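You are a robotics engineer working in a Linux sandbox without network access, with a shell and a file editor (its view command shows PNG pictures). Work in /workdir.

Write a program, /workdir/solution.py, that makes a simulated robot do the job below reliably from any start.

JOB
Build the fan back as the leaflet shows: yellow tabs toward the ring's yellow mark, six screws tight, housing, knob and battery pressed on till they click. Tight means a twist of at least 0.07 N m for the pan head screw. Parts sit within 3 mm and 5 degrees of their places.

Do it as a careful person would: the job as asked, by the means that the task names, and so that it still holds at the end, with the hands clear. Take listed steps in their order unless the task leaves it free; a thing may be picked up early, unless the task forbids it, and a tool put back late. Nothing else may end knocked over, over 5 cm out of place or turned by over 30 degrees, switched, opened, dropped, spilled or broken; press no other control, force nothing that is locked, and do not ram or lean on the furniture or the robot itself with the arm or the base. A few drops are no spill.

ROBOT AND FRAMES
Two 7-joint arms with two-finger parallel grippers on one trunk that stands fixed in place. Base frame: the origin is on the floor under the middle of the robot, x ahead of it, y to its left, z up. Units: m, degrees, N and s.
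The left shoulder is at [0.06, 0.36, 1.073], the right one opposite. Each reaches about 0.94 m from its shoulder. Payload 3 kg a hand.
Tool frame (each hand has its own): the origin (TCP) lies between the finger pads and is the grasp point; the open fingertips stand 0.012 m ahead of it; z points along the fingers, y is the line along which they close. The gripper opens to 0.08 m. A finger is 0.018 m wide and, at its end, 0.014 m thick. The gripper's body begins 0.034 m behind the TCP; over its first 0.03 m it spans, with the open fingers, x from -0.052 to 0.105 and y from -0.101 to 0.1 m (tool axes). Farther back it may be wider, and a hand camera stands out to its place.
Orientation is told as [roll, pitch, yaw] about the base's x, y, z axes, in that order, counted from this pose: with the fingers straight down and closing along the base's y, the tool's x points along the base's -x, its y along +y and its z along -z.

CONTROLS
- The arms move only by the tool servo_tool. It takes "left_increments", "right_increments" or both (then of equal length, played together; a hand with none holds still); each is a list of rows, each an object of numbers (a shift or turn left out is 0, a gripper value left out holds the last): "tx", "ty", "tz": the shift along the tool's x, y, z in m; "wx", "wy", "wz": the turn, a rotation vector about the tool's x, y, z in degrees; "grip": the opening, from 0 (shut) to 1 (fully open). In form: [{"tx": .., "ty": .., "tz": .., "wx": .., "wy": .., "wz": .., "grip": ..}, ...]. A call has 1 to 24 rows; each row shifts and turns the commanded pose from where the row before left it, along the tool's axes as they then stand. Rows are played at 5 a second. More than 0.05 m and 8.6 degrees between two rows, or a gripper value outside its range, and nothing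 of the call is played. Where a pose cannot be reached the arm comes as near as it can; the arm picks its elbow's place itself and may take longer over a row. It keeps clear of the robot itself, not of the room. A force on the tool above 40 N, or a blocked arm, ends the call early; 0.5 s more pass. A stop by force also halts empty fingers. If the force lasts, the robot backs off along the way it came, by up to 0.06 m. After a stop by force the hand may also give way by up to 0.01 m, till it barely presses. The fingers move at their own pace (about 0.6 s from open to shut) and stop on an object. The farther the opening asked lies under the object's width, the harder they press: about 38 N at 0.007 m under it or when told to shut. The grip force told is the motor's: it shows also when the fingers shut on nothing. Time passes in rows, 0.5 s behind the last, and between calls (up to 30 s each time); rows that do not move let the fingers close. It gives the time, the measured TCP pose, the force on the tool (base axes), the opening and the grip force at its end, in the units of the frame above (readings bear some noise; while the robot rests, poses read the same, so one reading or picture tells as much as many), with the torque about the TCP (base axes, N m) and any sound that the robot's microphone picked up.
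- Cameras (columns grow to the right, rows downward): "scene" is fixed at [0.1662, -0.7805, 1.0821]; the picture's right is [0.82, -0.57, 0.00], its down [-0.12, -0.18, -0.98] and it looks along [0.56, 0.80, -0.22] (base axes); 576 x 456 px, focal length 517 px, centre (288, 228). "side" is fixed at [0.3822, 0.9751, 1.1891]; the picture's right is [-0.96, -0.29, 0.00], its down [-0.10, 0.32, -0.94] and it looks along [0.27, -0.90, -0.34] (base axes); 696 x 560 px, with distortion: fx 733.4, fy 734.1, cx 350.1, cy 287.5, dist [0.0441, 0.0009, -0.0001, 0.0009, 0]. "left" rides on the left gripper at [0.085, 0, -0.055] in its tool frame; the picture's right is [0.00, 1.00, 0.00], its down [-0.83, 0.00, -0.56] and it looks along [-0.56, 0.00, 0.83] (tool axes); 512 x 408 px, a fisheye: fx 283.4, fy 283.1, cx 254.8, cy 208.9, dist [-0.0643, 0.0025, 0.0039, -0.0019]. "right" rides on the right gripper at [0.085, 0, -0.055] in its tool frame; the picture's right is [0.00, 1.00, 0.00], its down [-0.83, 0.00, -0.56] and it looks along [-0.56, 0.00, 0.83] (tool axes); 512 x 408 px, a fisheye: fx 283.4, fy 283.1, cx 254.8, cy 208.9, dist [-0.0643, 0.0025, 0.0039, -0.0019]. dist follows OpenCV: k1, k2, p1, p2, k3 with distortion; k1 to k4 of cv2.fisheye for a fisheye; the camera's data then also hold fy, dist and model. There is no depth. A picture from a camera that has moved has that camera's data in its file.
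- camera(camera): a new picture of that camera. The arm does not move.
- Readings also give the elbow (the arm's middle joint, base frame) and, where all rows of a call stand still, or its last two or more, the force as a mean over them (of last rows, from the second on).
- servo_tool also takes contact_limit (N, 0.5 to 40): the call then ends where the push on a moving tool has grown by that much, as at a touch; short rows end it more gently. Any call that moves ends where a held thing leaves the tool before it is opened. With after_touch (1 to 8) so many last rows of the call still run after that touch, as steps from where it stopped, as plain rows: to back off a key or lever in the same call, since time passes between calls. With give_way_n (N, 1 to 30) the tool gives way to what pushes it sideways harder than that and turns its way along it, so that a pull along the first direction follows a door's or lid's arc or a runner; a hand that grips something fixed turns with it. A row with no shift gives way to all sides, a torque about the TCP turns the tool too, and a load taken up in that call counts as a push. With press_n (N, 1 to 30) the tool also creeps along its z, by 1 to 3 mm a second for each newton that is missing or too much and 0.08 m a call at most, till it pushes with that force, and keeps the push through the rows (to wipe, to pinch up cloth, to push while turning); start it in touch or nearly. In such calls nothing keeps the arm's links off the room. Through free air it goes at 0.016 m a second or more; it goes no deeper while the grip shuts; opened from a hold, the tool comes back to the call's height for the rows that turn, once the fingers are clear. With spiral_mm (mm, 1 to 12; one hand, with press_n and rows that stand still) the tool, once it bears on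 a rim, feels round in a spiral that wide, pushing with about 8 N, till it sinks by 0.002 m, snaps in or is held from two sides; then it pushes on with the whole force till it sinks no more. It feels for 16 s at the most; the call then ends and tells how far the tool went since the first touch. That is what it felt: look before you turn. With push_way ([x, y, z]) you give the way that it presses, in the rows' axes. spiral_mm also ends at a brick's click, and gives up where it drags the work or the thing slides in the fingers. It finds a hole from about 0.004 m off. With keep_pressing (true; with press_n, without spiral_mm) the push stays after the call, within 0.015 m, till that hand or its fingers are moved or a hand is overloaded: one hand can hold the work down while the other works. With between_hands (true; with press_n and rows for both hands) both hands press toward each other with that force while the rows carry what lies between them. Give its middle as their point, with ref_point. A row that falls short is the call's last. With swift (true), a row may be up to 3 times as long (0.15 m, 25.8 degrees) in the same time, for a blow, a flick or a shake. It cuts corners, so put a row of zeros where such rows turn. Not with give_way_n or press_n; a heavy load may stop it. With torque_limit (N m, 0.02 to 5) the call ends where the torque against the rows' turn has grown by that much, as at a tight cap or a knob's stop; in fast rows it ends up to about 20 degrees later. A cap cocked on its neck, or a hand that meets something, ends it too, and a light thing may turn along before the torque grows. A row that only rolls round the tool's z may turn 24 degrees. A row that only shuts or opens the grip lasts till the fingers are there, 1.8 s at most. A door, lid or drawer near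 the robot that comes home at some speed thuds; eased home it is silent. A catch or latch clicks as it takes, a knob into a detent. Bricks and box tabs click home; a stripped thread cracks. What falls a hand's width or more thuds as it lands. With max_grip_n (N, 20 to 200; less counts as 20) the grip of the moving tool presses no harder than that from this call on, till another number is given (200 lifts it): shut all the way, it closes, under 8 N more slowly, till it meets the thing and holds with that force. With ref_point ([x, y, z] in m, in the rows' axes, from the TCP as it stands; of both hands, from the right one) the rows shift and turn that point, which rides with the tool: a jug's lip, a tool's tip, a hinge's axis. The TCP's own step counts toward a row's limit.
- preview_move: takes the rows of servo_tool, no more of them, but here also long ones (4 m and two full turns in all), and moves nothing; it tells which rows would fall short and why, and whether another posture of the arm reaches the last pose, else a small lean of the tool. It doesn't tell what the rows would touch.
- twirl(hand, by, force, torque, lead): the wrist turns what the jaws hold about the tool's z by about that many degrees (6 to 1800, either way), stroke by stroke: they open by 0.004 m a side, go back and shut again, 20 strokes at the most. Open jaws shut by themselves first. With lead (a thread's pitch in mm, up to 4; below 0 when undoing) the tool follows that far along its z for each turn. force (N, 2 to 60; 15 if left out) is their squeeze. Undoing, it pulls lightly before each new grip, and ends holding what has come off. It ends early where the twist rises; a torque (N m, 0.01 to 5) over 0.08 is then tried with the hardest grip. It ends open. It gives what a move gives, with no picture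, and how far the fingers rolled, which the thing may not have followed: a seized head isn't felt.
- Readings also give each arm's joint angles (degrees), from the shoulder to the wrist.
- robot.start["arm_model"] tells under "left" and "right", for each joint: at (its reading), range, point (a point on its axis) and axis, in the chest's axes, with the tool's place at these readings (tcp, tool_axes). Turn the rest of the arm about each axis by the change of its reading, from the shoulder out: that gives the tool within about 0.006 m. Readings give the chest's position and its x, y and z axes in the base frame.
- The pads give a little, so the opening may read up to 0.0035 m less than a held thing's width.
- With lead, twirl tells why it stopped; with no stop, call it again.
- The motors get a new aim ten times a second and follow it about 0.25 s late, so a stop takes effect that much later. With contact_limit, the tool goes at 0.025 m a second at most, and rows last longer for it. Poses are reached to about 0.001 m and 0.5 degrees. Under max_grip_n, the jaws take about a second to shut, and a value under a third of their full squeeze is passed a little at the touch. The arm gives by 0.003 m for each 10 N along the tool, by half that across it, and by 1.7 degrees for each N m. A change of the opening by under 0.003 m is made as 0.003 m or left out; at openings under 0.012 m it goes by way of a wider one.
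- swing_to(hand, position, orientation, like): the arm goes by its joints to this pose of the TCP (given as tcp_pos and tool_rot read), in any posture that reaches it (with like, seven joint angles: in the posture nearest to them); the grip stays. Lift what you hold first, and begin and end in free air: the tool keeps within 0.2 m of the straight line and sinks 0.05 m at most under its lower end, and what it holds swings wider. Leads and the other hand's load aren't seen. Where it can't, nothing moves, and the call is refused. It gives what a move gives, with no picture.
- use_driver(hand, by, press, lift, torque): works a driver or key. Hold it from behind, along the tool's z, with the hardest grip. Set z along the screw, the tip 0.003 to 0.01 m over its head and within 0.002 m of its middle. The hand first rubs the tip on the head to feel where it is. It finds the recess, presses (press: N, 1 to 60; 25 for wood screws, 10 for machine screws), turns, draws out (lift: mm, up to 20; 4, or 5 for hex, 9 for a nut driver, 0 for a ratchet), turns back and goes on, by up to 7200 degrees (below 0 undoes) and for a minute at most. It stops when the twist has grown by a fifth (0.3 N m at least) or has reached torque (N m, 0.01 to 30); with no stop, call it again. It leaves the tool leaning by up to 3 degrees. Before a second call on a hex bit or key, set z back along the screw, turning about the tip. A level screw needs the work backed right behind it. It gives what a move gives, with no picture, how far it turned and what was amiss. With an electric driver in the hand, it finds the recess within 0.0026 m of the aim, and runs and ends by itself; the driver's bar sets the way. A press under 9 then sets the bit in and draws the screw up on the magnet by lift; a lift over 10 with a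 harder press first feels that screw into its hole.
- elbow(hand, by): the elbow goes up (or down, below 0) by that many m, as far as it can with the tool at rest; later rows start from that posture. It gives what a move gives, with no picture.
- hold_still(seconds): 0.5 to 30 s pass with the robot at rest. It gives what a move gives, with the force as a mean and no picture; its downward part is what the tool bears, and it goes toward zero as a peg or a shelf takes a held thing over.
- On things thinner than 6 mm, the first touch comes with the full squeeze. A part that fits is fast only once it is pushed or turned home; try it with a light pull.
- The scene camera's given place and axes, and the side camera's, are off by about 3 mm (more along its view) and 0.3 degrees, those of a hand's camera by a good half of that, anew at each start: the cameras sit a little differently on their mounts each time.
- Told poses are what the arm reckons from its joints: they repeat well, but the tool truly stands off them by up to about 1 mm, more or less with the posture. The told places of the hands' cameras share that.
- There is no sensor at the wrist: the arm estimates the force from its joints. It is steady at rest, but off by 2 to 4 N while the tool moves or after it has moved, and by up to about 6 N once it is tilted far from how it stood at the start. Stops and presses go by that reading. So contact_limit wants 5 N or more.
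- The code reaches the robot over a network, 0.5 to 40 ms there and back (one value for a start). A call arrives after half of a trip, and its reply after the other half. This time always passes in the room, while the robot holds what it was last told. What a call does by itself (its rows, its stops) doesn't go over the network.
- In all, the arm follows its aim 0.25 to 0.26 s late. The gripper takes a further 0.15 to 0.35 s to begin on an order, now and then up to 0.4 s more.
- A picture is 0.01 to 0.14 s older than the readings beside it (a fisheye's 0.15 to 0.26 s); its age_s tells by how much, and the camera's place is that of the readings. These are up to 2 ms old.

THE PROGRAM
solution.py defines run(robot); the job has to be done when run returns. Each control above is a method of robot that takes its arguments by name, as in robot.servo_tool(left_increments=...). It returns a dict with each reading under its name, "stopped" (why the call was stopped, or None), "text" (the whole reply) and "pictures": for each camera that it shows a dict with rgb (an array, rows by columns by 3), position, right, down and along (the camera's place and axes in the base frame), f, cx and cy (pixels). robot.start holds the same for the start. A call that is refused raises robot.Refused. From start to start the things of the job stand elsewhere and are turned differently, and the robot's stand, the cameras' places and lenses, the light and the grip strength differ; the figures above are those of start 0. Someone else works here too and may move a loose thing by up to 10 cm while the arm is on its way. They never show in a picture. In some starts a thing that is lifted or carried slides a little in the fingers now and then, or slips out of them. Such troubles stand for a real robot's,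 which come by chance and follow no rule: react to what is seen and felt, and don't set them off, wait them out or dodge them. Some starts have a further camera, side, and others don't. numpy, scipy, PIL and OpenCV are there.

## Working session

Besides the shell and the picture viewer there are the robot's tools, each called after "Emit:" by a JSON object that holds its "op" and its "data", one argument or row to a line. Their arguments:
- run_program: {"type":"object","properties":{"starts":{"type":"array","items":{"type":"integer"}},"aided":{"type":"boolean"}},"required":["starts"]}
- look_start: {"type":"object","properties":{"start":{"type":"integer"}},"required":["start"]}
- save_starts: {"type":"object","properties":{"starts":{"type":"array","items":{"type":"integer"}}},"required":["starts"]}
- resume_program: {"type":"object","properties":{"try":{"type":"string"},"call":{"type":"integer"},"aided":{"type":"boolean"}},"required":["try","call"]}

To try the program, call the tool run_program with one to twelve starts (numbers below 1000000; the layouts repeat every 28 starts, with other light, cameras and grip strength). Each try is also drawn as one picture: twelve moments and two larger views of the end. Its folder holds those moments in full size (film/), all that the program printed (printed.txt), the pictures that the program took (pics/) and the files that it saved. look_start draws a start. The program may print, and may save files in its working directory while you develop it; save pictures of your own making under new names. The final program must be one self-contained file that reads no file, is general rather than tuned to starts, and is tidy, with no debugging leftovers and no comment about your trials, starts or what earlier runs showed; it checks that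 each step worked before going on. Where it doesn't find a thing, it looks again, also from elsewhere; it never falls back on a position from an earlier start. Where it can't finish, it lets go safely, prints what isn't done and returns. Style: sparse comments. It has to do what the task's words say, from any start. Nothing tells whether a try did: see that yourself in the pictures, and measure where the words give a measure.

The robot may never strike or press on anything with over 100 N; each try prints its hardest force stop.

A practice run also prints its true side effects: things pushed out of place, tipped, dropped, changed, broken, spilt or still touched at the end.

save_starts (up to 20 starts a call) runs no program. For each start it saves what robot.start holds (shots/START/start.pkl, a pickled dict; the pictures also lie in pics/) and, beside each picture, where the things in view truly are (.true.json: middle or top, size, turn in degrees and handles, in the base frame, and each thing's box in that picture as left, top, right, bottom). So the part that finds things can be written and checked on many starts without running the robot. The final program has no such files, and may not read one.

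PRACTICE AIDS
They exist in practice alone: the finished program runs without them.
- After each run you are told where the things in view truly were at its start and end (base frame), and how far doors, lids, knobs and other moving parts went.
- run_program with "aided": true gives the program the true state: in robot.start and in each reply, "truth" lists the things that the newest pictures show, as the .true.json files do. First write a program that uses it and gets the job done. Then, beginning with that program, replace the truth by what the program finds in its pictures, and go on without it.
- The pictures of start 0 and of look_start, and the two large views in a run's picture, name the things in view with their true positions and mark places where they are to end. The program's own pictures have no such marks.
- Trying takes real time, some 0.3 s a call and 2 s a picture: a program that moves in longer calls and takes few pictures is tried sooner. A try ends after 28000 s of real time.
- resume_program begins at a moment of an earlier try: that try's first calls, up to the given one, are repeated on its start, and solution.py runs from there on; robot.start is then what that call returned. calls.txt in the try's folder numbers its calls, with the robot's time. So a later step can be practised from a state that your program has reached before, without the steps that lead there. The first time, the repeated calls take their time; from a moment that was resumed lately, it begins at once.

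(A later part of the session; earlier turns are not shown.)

```bash
cd /workdir && cat prog/f_job.py prog/z_dev.py
```

```text
# What each part is mounted on, and its pose in that.
SEATS = {
    'guard': ('ring', pose((0, 0, 0.023))), 'handle': ('guard', pose((-0.08, 0, 0.07))),
    'housing': ('guard', pose((0.014, 0, 0.0585))), 'knob': ('housing', pose((-0.036, 0, 0.024))),
    'battery': ('housing', pose((0.021, 0, 0.024))),
}
# The mouths of the screw holes in the guard's frame.
RING_HOLES = [(x, y, 0.0065) for x, y in product((0.0919, -0.0919), repeat=2)]
HANDLE_HOLES = [(-0.07, y, 0.0723) for y in (-0.045, 0.045)]
STANDING_DEPTH, TIGHT_DEPTH = 0.008, 0.012


class Job(Workplace):
    def __init__(self, robot):
        super().__init__(robot)
        self.tight, self.mounted, self.just_seen = set(), set(), None

    def build(self):
        if 'ring' not in self.things:
            self.attempt(self.find_ring)
            self.attempt(self.survey)
        if 'guard' not in self.mounted:
            for _ in self.screws:
                self.attempt(self.stand_screw_ahead)
            self.attempt(self.clear_jig)
        self.attempt(self.mount, 'guard')
        self.fasten(RING_HOLES)
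        if 'handle' not in self.mounted:
            self.attempt(self.present, HANDLE_HOLES)
        self.attempt(self.mount, 'handle')
        self.fasten(HANDLE_HOLES)
        self.attempt(self.turn_fan, 0)
        for name in ('housing', 'knob', 'battery'):
            self.attempt(self.mount, name)

    def left_to_do(self):
        names = [name for name in SEATS if name not in self.mounted]
        return names + [f'{6 - len(self.tight)} of the screws'] * (len(self.tight) < 6)

    def attempt(self, step, *arguments):
        for number in range(8):
            try:
                if number:
                    self.recover()
                    self.survey()
                note('step', step.__name__, arguments)
                return step(*arguments)
            except Setback as setback:
                print(f'{step.__name__}: {setback}')
        raise GiveUp(f'{step.__name__} keeps failing')

    def recover(self):
        """Gets the hand clear and empty."""
        hand, load = self.hand, self.load()
        if load is not None and hand.width < hand.grasp.widths[0]:
            load.put(load.pose)
            load = None
        if load is None:
            hand.grip(hand.width + 0.01)
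        hand.lift(0.03)
        if load is not None:
            self.put_away(load)

    # Taking and leaving things

    def next_move(self, candidates, goals):
        """A thing to move, a plan for it, and whether that plan takes one of the candidates to a goal."""
        ranked = sorted(((thing, self.direct(thing, goals)) for thing in candidates),
                        key=lambda pair: min(pair[1].cost, 9) + apart(pair[0].pose, goals[0]))
        for thing, direct in ranked:
            if direct.cost > 5 and thing.carrier is None and thing.kind != 'driver':
                other, detour = self.shifting(thing, goals)
                if detour.cost + 2.5 < direct.cost:
                    return other, detour, False
            if direct.hand:
                return thing, direct, True
        raise NoGrasp(f'no grasp suits the {candidates[0].kind}')

    def shifting(self, thing, goals, later=()):
        """The thing, or first one that is in its way, and a plan to lay that down elsewhere."""
        room = Thing('room', pose((*thing.place[:2], BENCH)), [lathe([(0, 120), (20, 120)])])
        for other in self.blockers(thing):
            detour = self.detour(other, later=[room, Thing('guard', self.fan_pose(0))])
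            if detour.hand:
                return other, detour
        return thing, self.detour(thing, goals, later)

    def fetch(self, candidates, goals):
        """Takes one of the candidates in a grasp that suits a goal, shifting things on the mat first if need be."""
        for _ in range(12):
            thing, plan, straight = self.next_move(candidates, goals)
            note('plan', thing, plan, straight)
            if self.pick_up(thing, plan):
                if straight:
                    return thing
                self.set_down(thing, plan.goal)
        raise Setback(f'the {candidates[0].kind} never came to lie well')

    def clear_jig(self):
        """Moves away what would be hard to take with the guard on the ring."""
        guard = Thing('guard', self.fan_pose(0))
        for thing in self.loose_parts()[1:] + self.loose_screws():
            for _ in range(8):
                later = self.takings(thing, [*self.all_but(thing), guard])[0].cost
                if later < 2.5 or later <= self.takings(thing, self.all_but(thing))[0].cost + 1.5:
                    break
                other, plan = self.shifting(thing, None, [guard])
                note('plan', other, plan, False)
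                if plan.hand is None:
                    break
                if self.pick_up(other, plan):
                    self.set_down(other, plan.goal)

    def pick_up(self, thing, plan):
        """False if the last look shows that the plan no longer holds."""
        hand, grasp = plan.hand, plan.grasp
        self.use(hand)
        planned, on_floor = thing.pose @ grasp.before, thing in self.loose_screws()
        if thing.kind == 'driver':
            self.update(self['stand'], self.look(apply(thing.pose, (0, 0, 0.22)), planned, 0.06))
            thing.put(levelled(self['stand'].pose @ DRIVER_SEAT, thing.place[2]))
        elif self.just_seen != (thing, self.link.reply['clock']):
            self.confirm(self['guard'] if thing.carrier is self['guard'] else thing, planned)
            self.just_seen = thing, self.link.reply['clock']
        tool = thing.pose @ grasp.before
        if apart(tool, planned) > 0.012 or angle_between(tool, planned) > 20 or np.isinf(
                Relief(self.all_but(thing)).rate(hand, tool[None], grasp.opening)[0]):
            return False
        hand.grip(grasp.opening)
        self.descend(shifted(tool, UP * 0.002 * on_floor))
        if on_floor:
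            hand.lower(tool[2, 3] - 0.0025, 0.001, 5)
            hand.follow(at_height(hand.aim, hand.pose[2, 3] + 0.0002))
        hand.grip(0)
        note('gripped', thing, grasp)
        if not grasp.widths[0] < hand.width < grasp.widths[1]:
            hand.misses.append(tool)
            raise Setback(f'the grasp on the {thing.kind} failed')
        thing.local, thing.carrier, hand.grasp = inverse(grasp.after), hand, grasp
        hand.lift(0.075 if thing.kind == 'driver' else 0.02, 0.01)
        self.check_hold()
        return True

    def confirm(self, thing, near):
        carrier = thing.carrier
        if not self.observe(thing, near) or thing.carrier is not carrier:
            if thing.carrier is self['block']:
                self.screws.remove(thing)
            raise Setback(f'the {thing.kind} is not where it should be')

    def check_hold(self):
        if self.hand.width < self.hand.grasp.widths[0]:
            raise Setback(f'the {self.load().kind} slipped out')

    def placing_costs(self, thing, goals):
        return Relief(self.all_but(thing)).rate(self.hand, goals @ inverse(thing.local), release_of(self.hand.grasp))

    def choose(self, thing, goals):
        """The index of the goal that suits the grasp on the thing best."""
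        costs = self.placing_costs(thing, goals)
        if np.isinf(costs.min()):
            raise Setback(f'the {thing.kind} cannot be taken to its place')
        return np.argmin(costs + angle_between(goals, thing.pose) / 400)

    def bring(self, thing, goal, gap):
        size = radius_of(thing.solids) / 2
        self.descend(shifted(goal @ inverse(thing.local), UP * gap), apply(thing.local, [(size, 0, 0), (-size, 0, 0)]))
        self.check_hold()
        note('brought', thing, goal)

    def sink(self, thing, goal, beyond=0.002, pace=0.002):
        """Lowers a held thing till it touches; tells how far it stays above the goal."""
        self.hand.lower((goal @ inverse(thing.local))[2, 3] - beyond, pace)
        note('sunk', thing, goal)
        return (thing.pose - goal)[2, 3]

    def feel_in(self, thing, goal, force, spiral):
        """Pushes a held thing down, feeling round for the way in; tells how far it stays above the goal."""
        self.hand.press(force, spiral_mm=spiral)
        note('felt', thing, goal)
        return (thing.pose - goal)[2, 3]

    def let_go(self, thing, frame, carrier=None):
        self.check_hold()
        self.hand.grip(release_of(self.hand.grasp))
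        thing.put(frame, carrier)
        self.hand.lift(0.045 if thing.kind == 'driver' else 0.025, 0.012)

    def set_down(self, thing, goal):
        self.bring(thing, goal, 0.008)
        if self.sink(thing, goal, -0.0008 if thing.kind == 'screw' else 0.006) > 0.006:
            raise Setback(f'the {thing.kind} does not reach the mat')
        self.let_go(thing, goal)

    def put_away(self, thing):
        if thing.kind == 'driver':
            return self.return_driver()
        if self['ring'].rides_on(thing):
            return self.lower_fan(180 * round(wrap(yaw_of(thing.pose) - yaw_of(self['jig'].pose)) / 180))
        relief = Relief(self.all_but(thing))
        for places in self.free_places(thing, relief):
            held = places if attitude(thing.kind, thing.local) == thing.kind else np.array(
                [pinch((*place[:2, 3] * 1000, BENCH * 1000 + 9), yaw_of(place), 20) @ thing.local for place in places])
            costs = relief.rate(self.hand, held @ inverse(thing.local), release_of(self.hand.grasp))
            if costs.min() < 4:
                self.bring(thing, held[costs.argmin()], 0.004)
                self.sink(thing, held[costs.argmin()], 0.012)
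                return self.let_go(thing, places[costs.argmin()])
        raise Setback(f'there is no room for the {thing.kind}')

    # Screws

    def stand_screw(self):
        """Stands a loose screw in the block, where it can be taken by its head."""
        block = self['block']
        holes = [np.array(hole) / 1000 for hole in BLOCK_HOLES]
        holes = [hole for hole in holes
                 if all(length((screw.local[:3, 3] - hole)[:2]) > 0.01 for screw in self.screws if screw.carrier is block)]
        seats = np.vstack([any_yaw(pose(hole - UP * 0.0035), 20) for hole in holes])
        screw = self.fetch(self.loose_screws(), block.pose @ seats)
        seat = seats[self.choose(screw, block.pose @ seats)]
        self.update(block, self.look(apply(block.pose, seat[:3, 3]), block.pose @ seat @ inverse(screw.local), 0.13))
        self.insert(screw, block, seat, 0.0035)
        self.confirm(screw, self.hand.aim)

    def stand_screw_ahead(self):
        with suppress(NoGrasp):
            if self.loose_screws():
                self.stand_screw()

    def insert(self, screw, base, seat, depth):
        goal = base.pose @ seat
        self.bring(screw, goal, depth + 0.0025)
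        if self.sink(screw, goal, 0.0035 - depth, 0.001) > depth - 0.0025:
            self.feel_in(screw, goal, 5, 4)
        if self.sink(screw, goal, 0.0015, 0.0015) > max(depth - 0.005, 0.0015):
            raise Setback('the screw did not find the hole')
        if length(self.hand.reading('contact_force')[:2]) > 5.5:
            raise Setback('the screw jams in the hole')
        self.let_go(screw, shifted(goal, UP * (depth - STANDING_DEPTH)), base)

    def hole_seats(self, hole):
        return any_yaw(pose(hole - UP * 0.007))

    def seat_screw(self, hole, via):
        """Puts a screw into the hole. If it is far from the block, the hands pass it on in the hole `via`."""
        guard, seats = self['guard'], self.hole_seats(hole)
        if hole in self.seated:
            return
        if via and via not in self.seated:
            self.seat_screw(via, None)
        elif not via and not self.ready_screws():
            self.stand_screw()
        screw = self.fetch([self.seated[via]] if via else self.ready_screws(), guard.pose @ seats)
        seat = seats[self.choose(screw, guard.pose @ seats)]
        self.update(guard, self.look(apply(guard.pose, hole), guard.pose @ seat @ inverse(screw.local), 0.16), hole)
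        self.insert(screw, guard, seat, 0.007)

    def ready_screws(self):
        return [screw for screw in self.screws if screw.carrier is self['block']]

    @property
    def seated(self):
        return {hole: screw for hole in RING_HOLES + HANDLE_HOLES for screw in self.screws
                if screw.carrier is self['guard'] and length(screw.local[:2, 3] - hole[:2]) < 0.01}

    def driver_goals(self, guard_pose, hole):
        return any_yaw(pose(apply(guard_pose, hole) + UP * 0.005))

    def within_reach(self, holes, guard_pose):
        """Those holes that can be served with the guard in that pose, each with the hole to pass its screw on in."""
        guard = self['guard']
        actual, guard.local = guard.local, inverse(guard.carrier.pose) @ guard_pose
        relief, guard.local = Relief(self.all_but(self['driver'], *self.screws)), actual
        sources = np.array([self['block'].pose @ pose((0, 0, 0.012))] + [guard_pose @ pose(hole - UP * 0.008) for hole in holes])
        seating = np.array([[plan.cost for plan in self.plan(sources, guard_pose @ self.hole_seats(hole),
                                                             GRASPS['standing screw'], relief)] for hole in holes])
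        seating[:, 1:] += seating[:, 0] + 1.5
        driving = [self.plan(self['driver'].pose[None], self.driver_goals(guard_pose, hole), GRASPS['driver'], relief)[0].cost
                   for hole in holes]
        note('reach', seating, driving)
        return {hole: [None, *holes][costs.argmin()] for hole, costs, cost in zip(holes, seating, driving)
                if costs.min() < 8 and cost < 4}

    def fasten(self, holes):
        while holes := [hole for hole in holes if hole not in self.tight]:
            near = self.attempt(self.present, holes)
            for hole in sorted(near, key=lambda hole: near[hole] is None):
                self.attempt(self.seat_screw, hole, near[hole])
            for hole in near:
                self.attempt(self.tighten, hole)
            self.attempt(self.return_driver)

    def tighten(self, hole):
        driver, guard = self['driver'], self['guard']
        if driver.carrier is not None and self.placing_costs(driver, self.driver_goals(guard.pose, hole)).min() > 4:
            self.return_driver()
        if driver.carrier is None:
            self.fetch([driver], self.driver_goals(guard.pose, hole))
        hand, choice = self.hand, self.choose(driver, self.driver_goals(guard.pose, hole))
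        self.bring(driver, self.driver_goals(guard.pose, hole)[choice], 0.016)
        if not self.sight_tip(hole):
            raise Setback('the screw is not to be seen under the driver')
        head = self.find_recess(self.driver_goals(guard.pose, hole)[choice])
        clicked = any('click' in hand.press(14, 8)['text'] for _ in range(5) if driver.place[2] > head - 0.0088)
        note('driven', driver, self.driver_goals(guard.pose, hole)[choice])
        home = driver.place[2] < apply(guard.pose, hole)[2] + 0.005 or driver.place[2] < head - 0.006
        self.draw_out(hole)
        if not (clicked and home):
            raise Setback('the screw is not tight')
        self.seated[hole].local = pose(hole - UP * TIGHT_DEPTH)
        self.tight.add(hole)
        self['ring'].put(guard.pose @ inverse(SEATS['guard'][1]), guard)

    def sight_tip(self, hole):
        view = self.hand.picture()
        return self.update(self['driver'], view) and self.update(self['guard'], view, hole)

    def find_recess(self, goal):
        """Dabs at a screw's head until the bit sinks into the recess; tells the height of the head."""
        hand, driver = self.hand, self['driver']
        places = plane_points(goal[:3, 3], (0.012, 0.012), 0.0005, 0)[..., :2].reshape(-1, 2)
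        hand.follow(shifted(goal @ inverse(driver.local), UP * 0.012))
        target, dabs = goal[:2, 3] + 0.003 * hand.aim[:2, 1], []
        tip = driver.place
        for _ in range(24):
            hand.follow(shifted(hand.aim, np.append(target - tip[:2], 0)))
            touched = hand.lower((goal @ inverse(driver.local))[2, 3] - 0.0035, 0.0015, 5)
            tip = driver.place
            note('dab', np.round((tip - goal[:3, 3]) * 1000, 1), touched)
            dabs.append((tip[:2], tip[2] if touched else 0))
            head, odds = max(BENCH, *(height for _, height in dabs)), np.exp(-length(places - goal[:2, 3]) / 0.0012)
            if 0.0011 < head - dabs[-1][1] < 0.0036:
                driver.put(shifted(driver.pose, (goal[:3, 3] - tip) * (1, 1, 0)), hand)
                return head
            for place, height in dabs:
                nearest, farthest = [(1.3, 5.6), (0, 1.3), (5, 99)][np.digitize(head - height, (0.0011, 0.0036))]
                odds[np.abs(length(places - place) * 2000 - nearest - farthest) > farthest - nearest] *= 0.03
            target = places[ndimage.gaussian_filter(odds.reshape(49, 49), 1.5).argmax()]
            hand.lift(max(head, goal[2, 3] + 0.005) + 0.004 - tip[2])
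        raise Setback('the bit did not find the recess')

    def draw_out(self, hole):
        """Eases the twist off the bit, or else it would lift the fan."""
        hand, guard = self.hand, self['guard']
        tip, down = self['driver'].place, hand.aim[2, 3]
        guard.put(shifted(guard.pose, (tip - apply(guard.pose, hole)) * (1, 1, 0)), guard.carrier)
        rest = guard.local
        for _ in range(4):
            hand.lift(0.006)
            for _ in range(4):
                hand.follow(swivelled(hand.aim, tip, UP * np.copysign(5, hand.reading('wrist_torque')[2] + 0.2)))
                note('twist', hand.reading('wrist_torque')[2])
                if abs(hand.reading('wrist_torque')[2]) < 0.3:
                    break
            for wiggle in (2, -2, 2, -2, 2, -2):
                hand.follow(shifted(swivelled(hand.aim, tip, UP * wiggle), UP * 0.0025))
                note('lift', hand.reading('wrist_torque')[2], hand.reading('contact_force')[2].round())
            if self.update(guard, hand.picture(), hole) and apart(guard.local, rest) < 0.004:
                return
            guard.local = rest
            hand.lower(down - 0.002)
        raise GiveUp('the bit sticks in a screw')

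    def return_driver(self):
        driver, goal = self['driver'], self['stand'].pose @ DRIVER_SEAT
        if driver.carrier is None:
            return
        for offset in sorted(product(np.arange(-2, 3) * 0.003, repeat=2), key=length):
            self.bring(driver, shifted(goal, (*offset, 0)), 0.068)
            if self.sink(driver, goal, -0.05) < 0.054 and self.sink(driver, goal, 0.008, 0.005) < 0.012:
                return self.let_go(driver, goal)
            self.hand.lift(goal[2, 3] + 0.082 - driver.place[2])
        raise Setback('the driver does not go into its stand')

    # The fan and its parts

    def fan_pose(self, yaw):
        return self['jig'].pose @ flat((0, 0, 0.012), yaw) @ SEATS['guard'][1]

    def present(self, holes):
        """Turns the fan round in its jig if that brings more of the holes within reach; tells which are."""
        yaws = sorted((0, 180), key=lambda yaw: angle_between(self.fan_pose(yaw), self['guard'].pose))
        near = self.within_reach(holes, self['guard'].pose)
        if self.tight and len(near) < len(holes) and len(self.within_reach(holes, self.fan_pose(yaws[1]))) > len(near):
            self.turn_fan(yaws[1])
            near = self.within_reach(holes, self['guard'].pose)
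        if not near:
            raise GiveUp('a screw hole is out of reach')
        return near

    def turn_fan(self, yaw):
        guard, goal = self['guard'], self.fan_pose(yaw)
        if angle_between(goal, guard.pose) > 90:
            choices = [grasp for grasp in GRASPS['guard'] if 'handle' not in self.mounted or grasp.before[0, 0] > 0.5]
            plan = self.plan(guard.pose[None], goal[None], choices, Relief(self.all_but(guard)))[0]
            note('plan', guard, plan, True)
            if plan.hand is None or not self.pick_up(guard, plan):
                raise Setback('no grasp suits the fan')
            self.lower_fan(yaw)

    def lower_fan(self, yaw):
        guard, goal = self['guard'], self.fan_pose(yaw)
        self.bring(guard, goal, 0.022)
        self.nestle(guard, goal)
        self.let_go(guard, goal, self['jig'])
        self.observe(guard, self.hand.aim)

    def nestle(self, thing, goal):
        if self.sink(thing, goal) > 0.0015:
            self.feel_in(thing, goal, 6, 3)
            if self.sink(thing, goal) > 0.0018:
                raise Setback(f'the {thing.kind} does not sit down')

    def mount(self, name):
        if name in self.mounted:
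            return
        part, base, seat = self[name], self[SEATS[name][0]], SEATS[name][1]
        seats = any_yaw(seat) if name == 'knob' else seat[None]
        if name == 'guard':
            self.update(base, self.overlook(base.place, 'left', -0.05, 0, 0, 10))
            self['jig'].put(at_height(base.pose, BENCH))
        self.fetch([part], base.pose @ seats)
        seat = seats[self.choose(part, base.pose @ seats)]
        tool = base.pose @ seat @ inverse(part.local)
        view = self.look(tool[:3, 3], tool, 0.13)
        self.update(base, view)
        goal = base.pose @ seat
        self.bring(part, goal, 0.019 if name == 'housing' else 0.012)
        if name in ('guard', 'handle'):
            self.nestle(part, goal)
        else:
            self.snap_on(part, goal)
        self.let_go(part, goal, self['jig'] if name == 'guard' else base)
        seen = self.observe(part, flat(self.hand.aim[:3, 3], tool_angles(self.hand.aim)[2]) @ pose(axes=FINGERS_DOWN))
        if name != 'guard':
            part.local = seat
        if not seen and name in ('guard', 'handle'):
            part.put(part.pose)
            raise Setback(f'the {name} did not stay in its place')
        self.mounted.add(name)

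    def snap_on(self, part, goal):
        self.sink(part, goal, 0)
        for force in (28, 30, 30):
            self.feel_in(part, goal, force, 4)
            if 'heard: snap' in self.link.reply['text']:
                return
        raise Setback(f'the {part.kind} did not click')


def run(robot):
    job = Job(robot)
    try:
        job.build()
    except GiveUp as reason:
        print(f'Stopped, since {reason}. Not done: {", ".join(job.left_to_do())}.')
        for _ in range(3):
            with suppress(Setback, GiveUp):
                job.recover()
                break
    for hand in job.hands.values():
        with suppress(Setback):
            job.park(hand)


import pickle, base64, zlib, sys, traceback, time
DEV = {'job': None, 'log': open('log.txt', 'w'), 'views': [], 'states': [], 'events': [], 'calls': 0, 'truth': {}}
NAMES = {'control housing': 'housing', 'domed wire guard': 'guard', 'electric cross screwdriver': 'driver', 'pan head screw': 'screw', 'ribbed speed knob': 'knob', 'short carry handle': 'handle', 'small battery': 'battery', 'rim ring': 'ring'}
MID = {'housing': .0165, 'guard': .037, 'driver': .153, 'screw': .009, 'knob': .0085, 'handle': .023, 'battery': .022, 'ring': .016}
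def mm(v): return (np.asarray(v) * 1000).round(1).tolist()
def log(*a):
    print('%d %.0f' % (DEV['calls'], DEV['job'].link.reply['clock']), *a, file=DEV['log'], flush=True)
def err(thing, frame=None):
    frame = thing.pose if frame is None else frame; T = DEV['job'].link.reply.get('truth', [])
    if thing.kind == 'driver':
        return ['tiperr %s ax %s' % (mm(np.array(t['pivot']) - frame[:3, 3]), t['axis'][:2] + [t['now']]) for t in T if t['name'].endswith('shaft')]
    c = apply(frame, (0, 0, MID.get(thing.kind, 0))); T = [t for t in T if NAMES.get(t['name']) == thing.kind]
    if not T: return ''
    t = min(T, key=lambda t: length(t['centre'] - c))
    return 'err %s yaw %.1f tilt %s' % (mm(t['centre'] - c), 0 if thing.kind in ('screw', 'knob') else wrap(t.get('yaw', 0) - yaw_of(frame)), t.get('tilt'))
def state(J):
    ref = lambda c: None if c is None else c.side if isinstance(c, Hand) else c.kind
    return dict(things=[(t.kind, t.local, ref(t.carrier)) for t in J.all_but()], foreign=J.foreign, hand=J.hand.side,
                hands={k: (h.aim, h.lens_shift, tuple(h.grasp) if h.grasp else None) for k, h in J.hands.items()}, calls=DEV['calls'],
                sets={k: set(v) for k, v in vars(J).items() if isinstance(v, set)}, start={k: v for k, v in J.link.reply.items() if k != 'pictures'})
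def restore(J, s):
    L = [Thing(k, l, [] if k == 'backdrop' else None) for k, l, _ in s['things']]
    J.things = {t.kind: t for t in L if t.kind != 'screw'}; J.screws = [t for t in L if t.kind == 'screw']
    for t, (_, _, c) in zip(L, s['things']): t.carrier = {**J.hands, **J.things}.get(c)
    J.floor = plane_points(J['jig'].place, (0.45, 0.7), 0.005, BENCH); J.foreign = s['foreign']
    J['backdrop'].solids = backdrop(J.floor, J.foreign, J['jig'].place[0] + 0.16)
    J.hand = J.hands[s['hand']]; vars(J).update({k: set(v) for k, v in s['sets'].items()})
    for k, (a, l, g) in s['hands'].items(): h = J.hands[k]; h.aim, h.lens_shift, h.grasp = a, l, g and Grasp(*g)
def note(what, *a):
    J = DEV['job']; h = J.hand
    if what == 'step':
        log('STEP', *a); DEV['states'].append({**state(J), 'step': a})
        if a[0] == STOP: raise KeyboardInterrupt
    elif what == 'plan': log(' plan', attitude(a[0].kind, a[0].pose), mm(a[0].place), a[1].hand and a[1].hand.side, '%.1f' % a[1].cost, 'direct' if a[2] else 'detour', a[1].hand and tool_angles(a[0].pose @ a[1].grasp.before).round())
    elif what == 'update':
        log('  see', a[0].kind, 'v%d' % a[1].number, '%.2f' % a[3], *([] if a[2] is None else [mm(a[2][:3, 3] - a[0].place), '%.1f' % wrap(yaw_of(a[2]) - yaw_of(a[0].pose)), err(a[0], a[2])]), DEV.pop('fit', ''))
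        DEV['events'].append(dict(what=what, index=J.all_but().index(a[0]), view=a[1].number, frame=a[2], score=a[3], **state(J)))
    elif what == 'picture': DEV['events'].append(dict(what=a[0], view=a[1].number, **state(J))); log('  picture', a[0], a[1].number)
    elif what == 'gripped': log('  gripped w %.1f' % (h.width * 1000), 'z %.1f' % ((h.pose - a[0].pose @ a[1].before)[2, 3] * 1000), err(a[0], h.pose @ inverse(a[1].after)))
    elif what in ('brought', 'sunk', 'felt', 'driven'):
        log('  ' + what, mm(a[0].place - a[1][:3, 3]), 'F', h.reading('contact_force').round().tolist(), h.reading('wrist_torque').round(2).tolist() if what == 'driven' else '', 'w %.1f' % (h.width * 1000), err(a[0]), tool_angles(h.pose).round() if what == 'brought' else '')
    elif what == 'swung':
        d = h.reading('joint angles') - a[1]
        if np.abs(d).max() > 6 or apart(h.pose, a[0]) > .003: log('  swung off', d.round(), mm(apart(h.pose, a[0])))
    elif what == 'route':
        if len(a[0]) > 2: log('  route via', len(a[0]) - 2)
    elif what == 'screws': log('  screws', [(round(float(s), 2), *([] if f is None else [attitude('screw', f)[0], *(apply(f, (0, 0, .009))[:2] * 1000).round().astype(int).tolist()])) for f, s in a[0]])
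    elif what == 'screw fit': DEV['fit'] = [float(x) for x in a[0]]
    else: log(' ', what, *[np.round(x, 1).tolist() if what == 'reach' else x for x in a])
_call, _picture, _init, _run, _print = Link.call, Hand.picture, Job.__init__, run, print
def call(self, name, **k):
    DEV['calls'] += 1; r = _call(self, name, **k)
    for t in r.get('truth', []): DEV['truth'][t['name']] = t
    x = [l for l in r['text'].split('\n') if 'heard' in l or 'reach' in l or 'stopped' in l and 'as much as was asked' not in l]
    if x: log('   !', ' / '.join(x).replace('; the commanded pose is now the measured one', '')[:170])
    return r
def picture(self):
    v = _picture(self); v.number = len(DEV['views'])
    DEV['views'].append(dict(pictures={self.side: self.link.reply['pictures'][self.side]}, opening=v.opening, shift=self.lens_shift, truth=self.link.reply.get('truth', [])))
    return v
def init(self, robot):
    s = RESUME and pickle.loads(zlib.decompress(base64.b64decode(RESUME)))
    if s: robot.start.update({**s['start'], **robot.start})
    _init(self, robot); DEV['job'] = self
    if s: restore(self, s); DEV['calls'] = s['calls']
def print(*a, **k):
    if not k: log('PRINT', *a)
    _print(*a, **k)
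Link.call, Hand.picture, Job.__init__ = call, picture, init
def run(robot):
    t = time.process_time()
    try: _run(robot)
    except KeyboardInterrupt: pass
    except Exception: print(traceback.format_exc()[-900:])
    log('END cpu %.0f' % (time.process_time() - t)); DEV['states'].append({**state(DEV['job']), 'step': ('end',)})
    pickle.dump({k: DEV[k] for k in ('states', 'events', 'truth')}, open('states.pkl', 'wb'))
    for v in DEV['views']:
        for p in v['pictures'].values(): p['rgb'] = cv2.imencode('.jpg', np.ascontiguousarray(p['rgb']), [1, 97, cv2.IMWRITE_JPEG_SAMPLING_FACTOR, cv2.IMWRITE_JPEG_SAMPLING_FACTOR_444])[1]
    pickle.dump(DEV['views'], open('views.pkl', 'wb'))
```

```bash
cd /workdir && cat prog/b_view.py prog/b_wsight.py; cat lg lgs; cat build.py
```

```text
LENS = pose((0.085, 0, -0.055), turn((0, -34.22, 0)) @ turn((0, 0, 90)))


class View:
    """A picture from a hand's fisheye camera."""

    def __init__(self, picture, opening, lens_shift):
        self.rgb = np.ascontiguousarray(picture['rgb']).astype(np.float32)
        self.axes = Rotation.from_matrix(np.array([picture[k] for k in ('right', 'down', 'along')]).T).as_matrix()
        self.tool, self.opening = pose(picture['position'], self.axes) @ inverse(LENS), opening
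        self.eye = apply(self.tool, LENS[:3, 3] + lens_shift)
        self.focal = np.array([picture['f'], picture['fy']])
        self.centre = np.array([picture['cx'], picture['cy']]) - 0.5
        self.bend = np.array([*picture['dist'][3::-1], 1.0])
        self.log = np.log(cv2.GaussianBlur(self.rgb, (0, 0), 0.7) + 14)

    def pixel(self, points):
        seen = (points - self.eye) @ self.axes
        radius = np.hypot(seen[..., 0], seen[..., 1]) + 1e-12
        angle = np.minimum(np.arctan2(radius, seen[..., 2]), 1.5)
        return seen[..., :2] * (angle * np.polyval(self.bend, angle ** 2) / radius)[..., None] * self.focal + self.centre

    def ray(self, pixels):
        offset = (pixels - self.centre) / self.focal
        angle = radius = length(offset) + 1e-12
        for _ in range(8):
            angle = radius / np.polyval(self.bend, np.minimum(angle, 1.5) ** 2)
        return np.concatenate([offset * (np.sin(angle) / radius)[..., None], np.cos(angle)[..., None]], -1) @ self.axes.T

    def point(self, pixels, height):
        ray = self.ray(pixels)
        return self.eye + ray * ((height - self.eye[2]) / ray[..., 2])[..., None]

    def frames(self, pixels, border=3):
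        inside = np.all((pixels >= border) & (pixels < np.array(self.rgb.shape[1::-1]) - border), -1)
        return inside & (length((pixels - self.centre) / self.focal) < 0.95)

    @cached_property
    def open_pixels(self):
        """1 where the picture shows the room, 0 where it shows the hand itself or nothing."""
        pixels = np.dstack(np.meshgrid(*map(np.arange, self.rgb.shape[1::-1])))
        mask = self.frames(pixels).astype(np.uint8)
        mask[(self.ray(pixels) @ self.tool[:3, :3]) @ (0.36, 0, 0.93) < 0] = 0
        for solid in finger_solids(self.opening):
            cv2.fillConvexPoly(mask, cv2.convexHull(self.pixel(apply(self.tool, solid.points)).astype(np.int32)), 0)
        return cv2.erode(mask, np.ones((7, 7), np.uint8)).astype(np.float32)

    @cached_property
    def colours(self):
        red, blue = self.log[..., 0] - self.log[..., 1], self.log[..., 2] - self.log[..., 1]
        light = self.log.mean(2) - np.median(self.log[-8:, 200:312])
        tests = {'blue': (blue > 0.19) & (red < -0.15), 'mat': red < -0.36, 'orange': red > 0.33,
                 'yellow': blue < -0.66, 'wood': (blue < -0.2) & (red > 0), 'pale': light > -0.12, 'grey': red < 9}
        label = np.argmax(list(tests.values()), 0)
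        return {name: (label == i) * self.open_pixels for i, name in enumerate(tests)}

    def sample(self, image, points):
        return cv2.remap(image, self.pixel(points).astype(np.float32), None, cv2.INTER_LINEAR)


def edge_points(view, ends, inside, spacing):
    """Points along edges, with their normals in the picture, which point towards `inside`."""
    span = np.cumsum(np.append(0, np.minimum(length(np.diff(view.pixel(ends), axis=1))[:, 0], 500) + 1e-9))
    at = np.arange(spacing / 2, span[-1], spacing)
    index = np.searchsorted(span, at) - 1
    along = ends[index, 1] - ends[index, 0]
    points = ends[index, 0] + along * ((at - span[index]) / np.diff(span)[index])[:, None]
    pixels = view.pixel(points)
    normals = (view.pixel(points + along * 0.01) - pixels)[:, ::-1] * (1, -1)
    inward = np.sum(normals * (view.pixel(points + (inside - points) * 0.01) - pixels), 1)
    return points, normals * (np.sign(inward) / length(normals))[:, None]


def visible_outline(view, solids, frame, others, spacing=3.0):
    """Points, normals and tones of the part of an outline that the view should show."""
    eye = apply(inverse(frame), view.eye)
    pieces = []
    for number, solid in enumerate(solids):
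        if solid.tone is not None:
            points, normals = edge_points(view, apply(frame, solid.outline(eye)), apply(frame, solid.points.mean(0)), spacing)
            pieces.append(np.hstack([points, normals, np.tile([*solid.tone, number], (len(points), 1))]))
    found = np.vstack(pieces)
    found = found[view.frames(view.pixel(found[:, :3]), 4)]
    column, row = view.pixel(found[:, :3]).astype(int).T
    found = found[view.open_pixels[row, column] > 0]
    for group, place in [(solids, frame)] + [(other.solids, other.pose) for other in others]:
        points, eye = apply(inverse(place), found[:, :3]), apply(inverse(place), view.eye)
        hidden = np.zeros(len(found), bool)
        for number, solid in enumerate(group):
            if solid.opaque:
                hidden |= solid.hides(points, eye, 0.0002) & (found[:, 8] != number) if place is frame \
                    else solid.hides(points, eye, -0.001)
        found = found[~hidden]
    return found[:, :3], found[:, 3:5], found[:, 5:8]


def edge_strength(view, points, normals, tones, reach, step):
    """From 0 to 1, how much of an edge there is at each step along each normal."""
    offsets = np.arange(-reach, reach + 1) * step
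    line = view.pixel(points)[:, None] + normals[:, None] * offsets[:, None]
    colour = sum(cv2.remap(view.rgb, (line + side * normals[:, None, ::-1] * (1, -1)).astype(np.float32), None,
                           cv2.INTER_LINEAR, borderMode=cv2.BORDER_REPLICATE) for side in (-1, 0, 1)) / 3
    level = ndimage.gaussian_filter1d(colour, 2.5 / step, 1) + 14
    rise = ndimage.gaussian_filter1d(colour, 0.7 / step, 1, order=1) / step / level
    grey = rise.mean(2)
    either = np.sqrt(grey ** 2 + 3 * np.sum((rise - grey[..., None]) ** 2, 2))
    signed = np.maximum(np.einsum('ijk,ik->ij', rise, tones), 0)
    strength = np.where(tones.any(1)[:, None], signed, either) * level.mean(2)
    return strength / (ndimage.maximum_filter1d(strength, int(5 / step) | 1, 1) + 0.04 * level.mean(2))


def align(outline, frame, views, motions, pivot=(0, 0, 0)):
    """Moves a frame by up to each of the motions (shift, turn) until its outline lies on edges."""
    motions = np.array(motions, float)
    count = {1: 41, 2: 25, 3: 15}.get(len(motions), 9)
    trials = np.array(list(product(np.linspace(-1, 1, count), repeat=len(motions))), np.float32)
    for _ in range(4):
        centre, score, total = apply(frame, pivot), np.zeros(len(trials)), 0
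        for view in views:
            points, normals, tones = outline(view, frame)
            if len(points) < 6:
                continue
            points, normals, tones = (a[::len(a) // 400 + 1] for a in (points, normals, tones))
            moves = motions[:, None, :3] + np.cross(np.radians(motions[:, None, 3:]), points - centre)
            rates = np.sum((view.pixel(points + moves * 0.01) - view.pixel(points)) * normals, 2) * 100
            widest = np.abs(rates).sum(0).max()
            step = np.clip(widest / 30, 0.12, 1.0)
            reach = int((widest + 6) / step)
            strength = edge_strength(view, points, normals, tones, reach, step)
            blur = np.median(length(rates.T)) / count / step
            strength = ndimage.gaussian_filter1d(strength, max(0.6 * blur, 0.01), 1)
            score += strength[np.arange(len(points)), np.rint(trials @ rates / step).astype(int) + reach].sum(1)
            total += len(points)
        if not total:
            return frame, 0.0
        move = trials[np.argmax(score / total - 0.002 * length(trials) ** 2)] @ motions
        frame = shifted(swivelled(frame, centre, move[3:]), move[:3])
        motions = motions / 3.3
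    return frame, score.max() / total


def sliding(shift, yaw=0):
    return [(shift, 0, 0, 0, 0, 0), (0, shift, 0, 0, 0, 0)] + [(0, 0, 0, 0, 0, yaw)] * bool(yaw)


def fit(solids, frame, views, motions, others=(), pivot=(0, 0, 0), radius=np.inf):
    """Aligns the part of a thing's outline that lies within the radius of its pivot."""
    def outline(view, trial):
        found = visible_outline(view, solids, trial, others, 3.0 if np.isinf(radius) else 1.0)
        return [column[length(found[0] - apply(trial, pivot)) < radius] for column in found]
    return align(outline, frame, views, motions, pivot)


PAD_EDGES = np.array([[(9.9, 40.5, 8.8), (9.9, 48.5, 8.8)], [(9.9, 49.2, 7.9), (9.9, 49.2, -5.1)],
                      [(9.9, 47.3, -6.9), (9.9, 40.0, -14.6)], [(9.9, 38.5, -15.3), (9.9, 33.5, -15.3)]]) / 1000


def lens_shift(view):
    """How far a camera sits from its told place, from where it shows the pads of the open fingers."""
    def pads(_, tool):
        found = [edge_points(view, apply(tool, PAD_EDGES * (1, side, 1)), apply(tool, (0.009, 0.041 * side, -0.003)), 1.5)
                 for side in (1, -1)]
        points, normals = map(np.vstack, zip(*found))
        return points, normals, np.tile(DARK, (len(points), 1))
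    axes = view.tool[:3, :3]
    motions = [(*axes @ shift, 0, 0, 0) for shift in [(0, .007, 0), (.004, 0, .0055), (-.008, 0, .006)]]
    return (view.tool - align(pads, view.tool, [view], motions)[0])[:3, 3] @ axes


def plane_points(centre, half, cell, height):
    x, y = (centre[i] + np.arange(-int(half[i] / cell), int(half[i] / cell) + 1) * cell for i in (0, 1))
    return np.stack(np.meshgrid(x, y, [height]), -1)[:, :, 0].astype(np.float32)


def shadow(view, corners, points):
    """The polygon that a solid covers in a horizontal grid, in sixteenths of a cell."""
    drop = np.maximum(view.eye[2] - corners[:, 2], 0.01)
    cast = view.eye + (corners - view.eye) * ((view.eye[2] - points[0, 0, 2]) / drop)[:, None]
    cell = points[0, 1, 0] - points[0, 0, 0]
    return cv2.convexHull(np.rint((cast - points[0, 0])[:, :2] / cell * 16).astype(np.int32))


def unhidden(view, points, others):
    """1 at the points of a horizontal grid that none of the others hides."""
    clear = np.ones(points.shape[:2], np.uint8)
    for thing in others:
        frame = thing.pose
        for solid in thing.solids:
            corners = apply(frame, solid.points)
            if corners[:, 2].max() > points[0, 0, 2] - 0.002:
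                corners[:, 2] = np.maximum(corners[:, 2], points[0, 0, 2] - 0.003)
                cv2.fillConvexPoly(clear, shadow(view, corners, points), 0, shift=4)
    return clear


def votes(views, points, colour, others):
    """For each point, how many views show that colour, the mat, and anything at all."""
    return sum(view.sample(np.dstack([view.colours[colour], view.colours['mat'], view.open_pixels]), points)
               * unhidden(view, points, others)[..., None] for view in views)


def off_mat(views, points, others):
    """Where the views show neither the mat nor one of the others, specks aside."""
    _, mat, seen = np.moveaxis(votes(views, points, 'mat', others), 2, 0)
    return ndimage.binary_opening(mat < 0.4 * seen, np.ones((5, 5)))


def backdrop(points, foreign, behind):
    """Wedges that cover what stands at the back of the mat, such as the leaflet."""
    wedges = []
    for line, taken in zip(points[::3], foreign[::3] & (points[::3, :, 0] > behind)):
        if taken.any():
            x, y, _ = line[taken.argmax()]
            wedges.append(Solid([(x + back, y + side, BENCH + up) for side in (-0.02, 0.02)
                                 for back, up in ((-0.005, 0), (0.17, 0.27), (0.2, 0.27), (0.2, 0))]))
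    return wedges


# The colours of each kind's cross-sections, by their height in mm.
CUES = {
    'block': [(12, 'blue')], 'full stand': [(62, 'wood'), (135, 'orange'), (160, 'yellow'), (212, 'orange')],
    'ring': [(20, 'grey'), (27.4, 'yellow')],
    'guard': [(66, 'yellow'), (66, 'grey')], 'housing': [(14, 'grey')], 'battery': [(16, 'grey'), (38, 'grey')],
    'handle': [(1.5, 'grey'), (39, 'grey')], 'knob': [(10, 'orange')],
}


def likely_poses(kind, views, centre, half, floor, others, count=4):
    """The best matches of a kind's cross-sections with the colours seen."""
    cell, yaws = 0.003, np.arange(0, 360, 10 if kind != 'knob' else 360)
    radius = radius_of(SHAPES[kind]) + 0.012
    scores = 0
    for height, colour in CUES[kind]:
        points = plane_points(centre, half, cell, floor + height / 1000)
        seen = votes(views, points, colour, others)
        seen = seen[..., 0] / (seen @ np.float32([0.7, 1.7, 0.3]) + 0.1)
        patch = plane_points((0, 0), (radius, radius), cell, height / 1000)
        inside = np.any([solid.distance(patch) < 0 for solid in SHAPES[kind]
                         if solid.tone and (solid.tone == YELLOW) == (colour == 'yellow')], 0)
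        border = ndimage.binary_dilation(inside, iterations=3) & ~inside
        pattern = (inside / inside.sum() - border / border.sum()).astype(np.float32)
        middle = (len(pattern) // 2,) * 2
        scores += np.array([cv2.filter2D(seen, -1, cv2.warpAffine(
            pattern, cv2.getRotationMatrix2D(middle, -float(yaw), 1), pattern.shape)) for yaw in yaws])
    scores /= len(CUES[kind])
    for _ in range(count):
        k, row, column = np.unravel_index(scores.argmax(), scores.shape)
        yield flat([*points[row, column, :2], floor], yaws[k]), scores[k, row, column]
        scores[np.abs(wrap(yaws - yaws[k])) < 45, max(row - 6, 0):row + 7, max(column - 6, 0):column + 7] = -1


def best_views(views, point, count=4):
    seeing = [view for view in views if view.sample(view.open_pixels, point[None, None])[0, 0] > 0.5]
    return sorted(seeing, key=lambda view: length(view.eye - point))[:count]


def find(kind, views, centre, half, floor, others):
    """The pose of a thing of that kind in the region, or None."""
    solids, results = SHAPES[kind], []
    for frame, match in likely_poses(kind, views, centre, half, floor, others):
        if match > 0.2:
            for shift in (max(0.01, radius_of(solids) / 10), 0.006):
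                frame, score = fit(solids, frame, best_views(views, frame[:3, 3]), sliding(shift, 7), others)
            results.append((score + 0.3 * match, score, match, frame))
    if results:
        _, score, match, frame = max(results, key=lambda result: result[0])
        note('find', kind, [np.round(r[1:3], 2).tolist() for r in results])
        if score > 0.42:
            return frame
    return None


def label_is_reversed(view, battery):
    """The battery's large lettering belongs on its +y half."""
    top = view.sample(view.log.mean(2), apply(battery, plane_points((0, 0), (0.021, 0.015), 0.0003, 0.044)))
    ink = np.abs(top - np.median(top, 0)).mean(1)
    return ink[len(ink) // 2:].sum() < ink[:len(ink) // 2].sum()


# A screw's frame has its origin at the tip. `foot` is the point under its head on what bears it.

def lying_screw(foot, heading=0.0):
    return flat(foot + UP * 0.0041, heading) @ pose(axes=turn((0, -79.1, 0))) @ pose((0, 0, -0.012))


def standing_screw(foot):
    return pose(foot - UP * 0.008)


def inverted_screw(foot):
    return pose(foot + UP * 0.018, turn((180, 0, 0)))


def metal_map(view, points, support, others):
    """How grey each point looks against what it lies on (the mat if support is None), and where that shows."""
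    cell = points[0, 1, 0] - points[0, 0, 0]
    clear = unhidden(view, points, others)
    if support is not None:
        corners = apply(support.pose, support.solids[0].points)
        top = shadow(view, corners[corners[:, 2] > BENCH + 0.005], points)
        clear &= cv2.fillConvexPoly(np.zeros_like(clear), top, 1, shift=4)
    clear = cv2.erode(clear, np.ones((int(0.0024 / cell) + 2 | 1,) * 2, np.uint8)) > 0
    clear &= view.sample(view.open_pixels, points) > 0.99
    colour = 'mat' if support is None else 'blue' if support.kind == 'block' else 'wood'
    ground = clear & (view.sample(view.colours[colour], points) > 0.9)
    if ground.sum() < 50:
        return np.zeros(clear.shape, np.float32), ground
    rgb = view.sample(view.rgb, points) + 3
    tint = rgb / rgb.sum(2, keepdims=True)
    usual = np.median(tint[ground], 0)
    return np.clip((tint - usual) @ (1 / 3 - usual) / np.sum((1 / 3 - usual) ** 2), 0, 0.85) * clear, clear


def top_of(support):
    return BENCH + (0 if support is None else support.solids[0].points[:, 2].max())


def screw_spots(views, centre, half, support, others):
    """Places where the views show a speck of metal, the clearest first."""
    points = plane_points(centre, half, 0.001, top_of(support) + 0.003)
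    metal, weight = 0, 1e-6
    for view in views:
        grey, clear = metal_map(view, points, support, others)
        worth = clear * (view.eye[2] - BENCH) ** 2 / length(points - view.eye) ** 5 / 20
        metal, weight = metal + cv2.GaussianBlur(grey, (0, 0), 1.5) * worth, weight + worth
    metal = metal / (weight + 0.05)
    labels, _ = ndimage.label(metal > 0.33)
    spots = []
    for number, area in enumerate(ndimage.find_objects(labels), 1):
        amount = metal[area] * (labels[area] == number)
        if amount.sum() > 12 and max(amount.shape) < 42:
            spots.append((amount.sum(), np.tensordot(amount, points[area], 2) / amount.sum()))
    note('spots', [int(s[0]) for s in spots])
    return [spot for _, spot in sorted(spots, key=lambda item: -item[0])]


def fit_screw(view, spot, support, others):
    """The pose of a screw near the spot, and how well it matches."""
    floor = top_of(support)
    points = plane_points(spot, (0.03, 0.03), 0.0003, floor + 0.003)
    metal, clear = metal_map(view, points, support, others)
    clear &= ~ndimage.maximum_filter(ndimage.minimum_filter(metal > 0.35, 40), 70)
    nearby = cv2.GaussianBlur(metal * clear, (0, 0), 9) * np.exp(-(length(points - spot) / 0.025) ** 2)
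    if nearby.max() < 0.12:
        return None, 0.0
    middle = np.append(points.reshape(-1, 3)[nearby.argmax(), :2], floor)
    clear &= length(points - middle) < 0.018

    def placed(x, build):
        return build(middle + (x[0] / 1000, x[1] / 1000, 0), *np.multiply(x[2:], 10))

    def mismatch(x, build=lying_screw):
        drawn = np.zeros(metal.shape, np.uint8)
        for solid in SHAPES['screw']:
            corners = np.maximum(apply(placed(x, build), solid.points), (-np.inf, -np.inf, floor))
            cv2.fillConvexPoly(drawn, shadow(view, corners, points), 255, cv2.LINE_AA, 4)
        drawn = cv2.GaussianBlur(drawn.astype(np.float32), (0, 0), 1.5)
        if not drawn[clear].any():
            return 0.0
        return -np.corrcoef(drawn[clear], metal[clear])[0, 1] * (drawn[clear].sum() / drawn.sum()) ** 0.3

    x, y, heading = min(([np.cos(h * np.pi / 18), np.sin(h * np.pi / 18), h] for h in np.arange(0, 36, 1.5)), key=mismatch)
    starts = [([x, y, heading], lying_screw, 0), ([x * 4, y * 4, heading + 18], lying_screw, 0), ([0, 0], inverted_screw, 0)]
    if support is not None and support.kind == 'block':
        offsets = (apply(support.pose, np.array(BLOCK_HOLES) / 1000) - middle)[:, :2] * 1000
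        starts += [(offset, standing_screw, 0.04) for offset in offsets if length(offset) < 14]
    results = []
    for start, build, bonus in starts:
        result = minimize(mismatch, start, (build,), 'Nelder-Mead', options={
            'initial_simplex': np.vstack([start, start + np.eye(len(start))]), 'xatol': 0.03, 'fatol': 1e-3})
        if build is not standing_screw or length(result.x - start) < 6:
            results.append((placed(start if build is standing_screw else result.x, build), bonus - result.fun))
    note('screw fit', [round(r[1], 2) for r in results])
    return max(results, key=lambda result: result[1])
#!/bin/bash
# lg RUN [fromcall [tocall]]
awk -v a=${2:-0} -v b=${3:-99999} '$1>=a && $1<=b' /workdir/runs/$1/log.txt | grep -v "  find \|  spots\|  screws \|it sank and bears" | sed -E "s/\(the readings are from after the stop\)//; s/; the commanded pose is now the measured one//; s/yaw -?0.0 //; s/tilt 0 ?//; s/\['tiperr//; s/'\]//; s/^([0-9]+) [0-9]+ +/\1 /; s/\.0?([], ])/\1/g; s/, / /g; s/ +/ /g; s/-0([] ])/0\1/g; s/\[ /[/g; s/([[ -])0\./\1./g" | cut -c1-170
#!/bin/bash
# one line per step
./lg "$@" | awk '{n=$1; $1=""; if ($2=="STEP") printf "\n%s%s", n, $0; else printf " |%s", $0}' | sed 's/ STEP//; s/  */ /g' | cut -c1-${W:-1100}; echo
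"""build.py final | dev [stop=STEP] [resume=RUNDIR:CALL]"""
import sys, glob, re, pickle, base64, zlib
src=''.join(open(f).read() for f in sorted(glob.glob('/workdir/prog/[a-y]_*.py')))
o=dict(a.split('=') for a in sys.argv[2:])
if sys.argv[1]=='final':
    src=''.join(l for l in src.splitlines(True) if not l.lstrip().startswith('note('))
else:
    res=None
    if 'resume' in o:
        d,c=o['resume'].split(':'); s=[s for s in pickle.load(open(glob.glob(f'/workdir/runs/{d}/states.pkl')[0],'rb'))['states'] if s['calls']==int(c)][0]
        res=base64.b64encode(zlib.compress(pickle.dumps(s))).decode()
    src+=f'\nSTOP={o.get("stop")!r}\nRESUME={res!r}\n'+open('/workdir/prog/z_dev.py').read()
if 'exp' in o: src+=open('/workdir/exp/'+o['exp']+'.py').read()
compile(src,'s','exec'); open('/workdir/solution.py','w').write(src); print(len(src.splitlines()),'lines')
```

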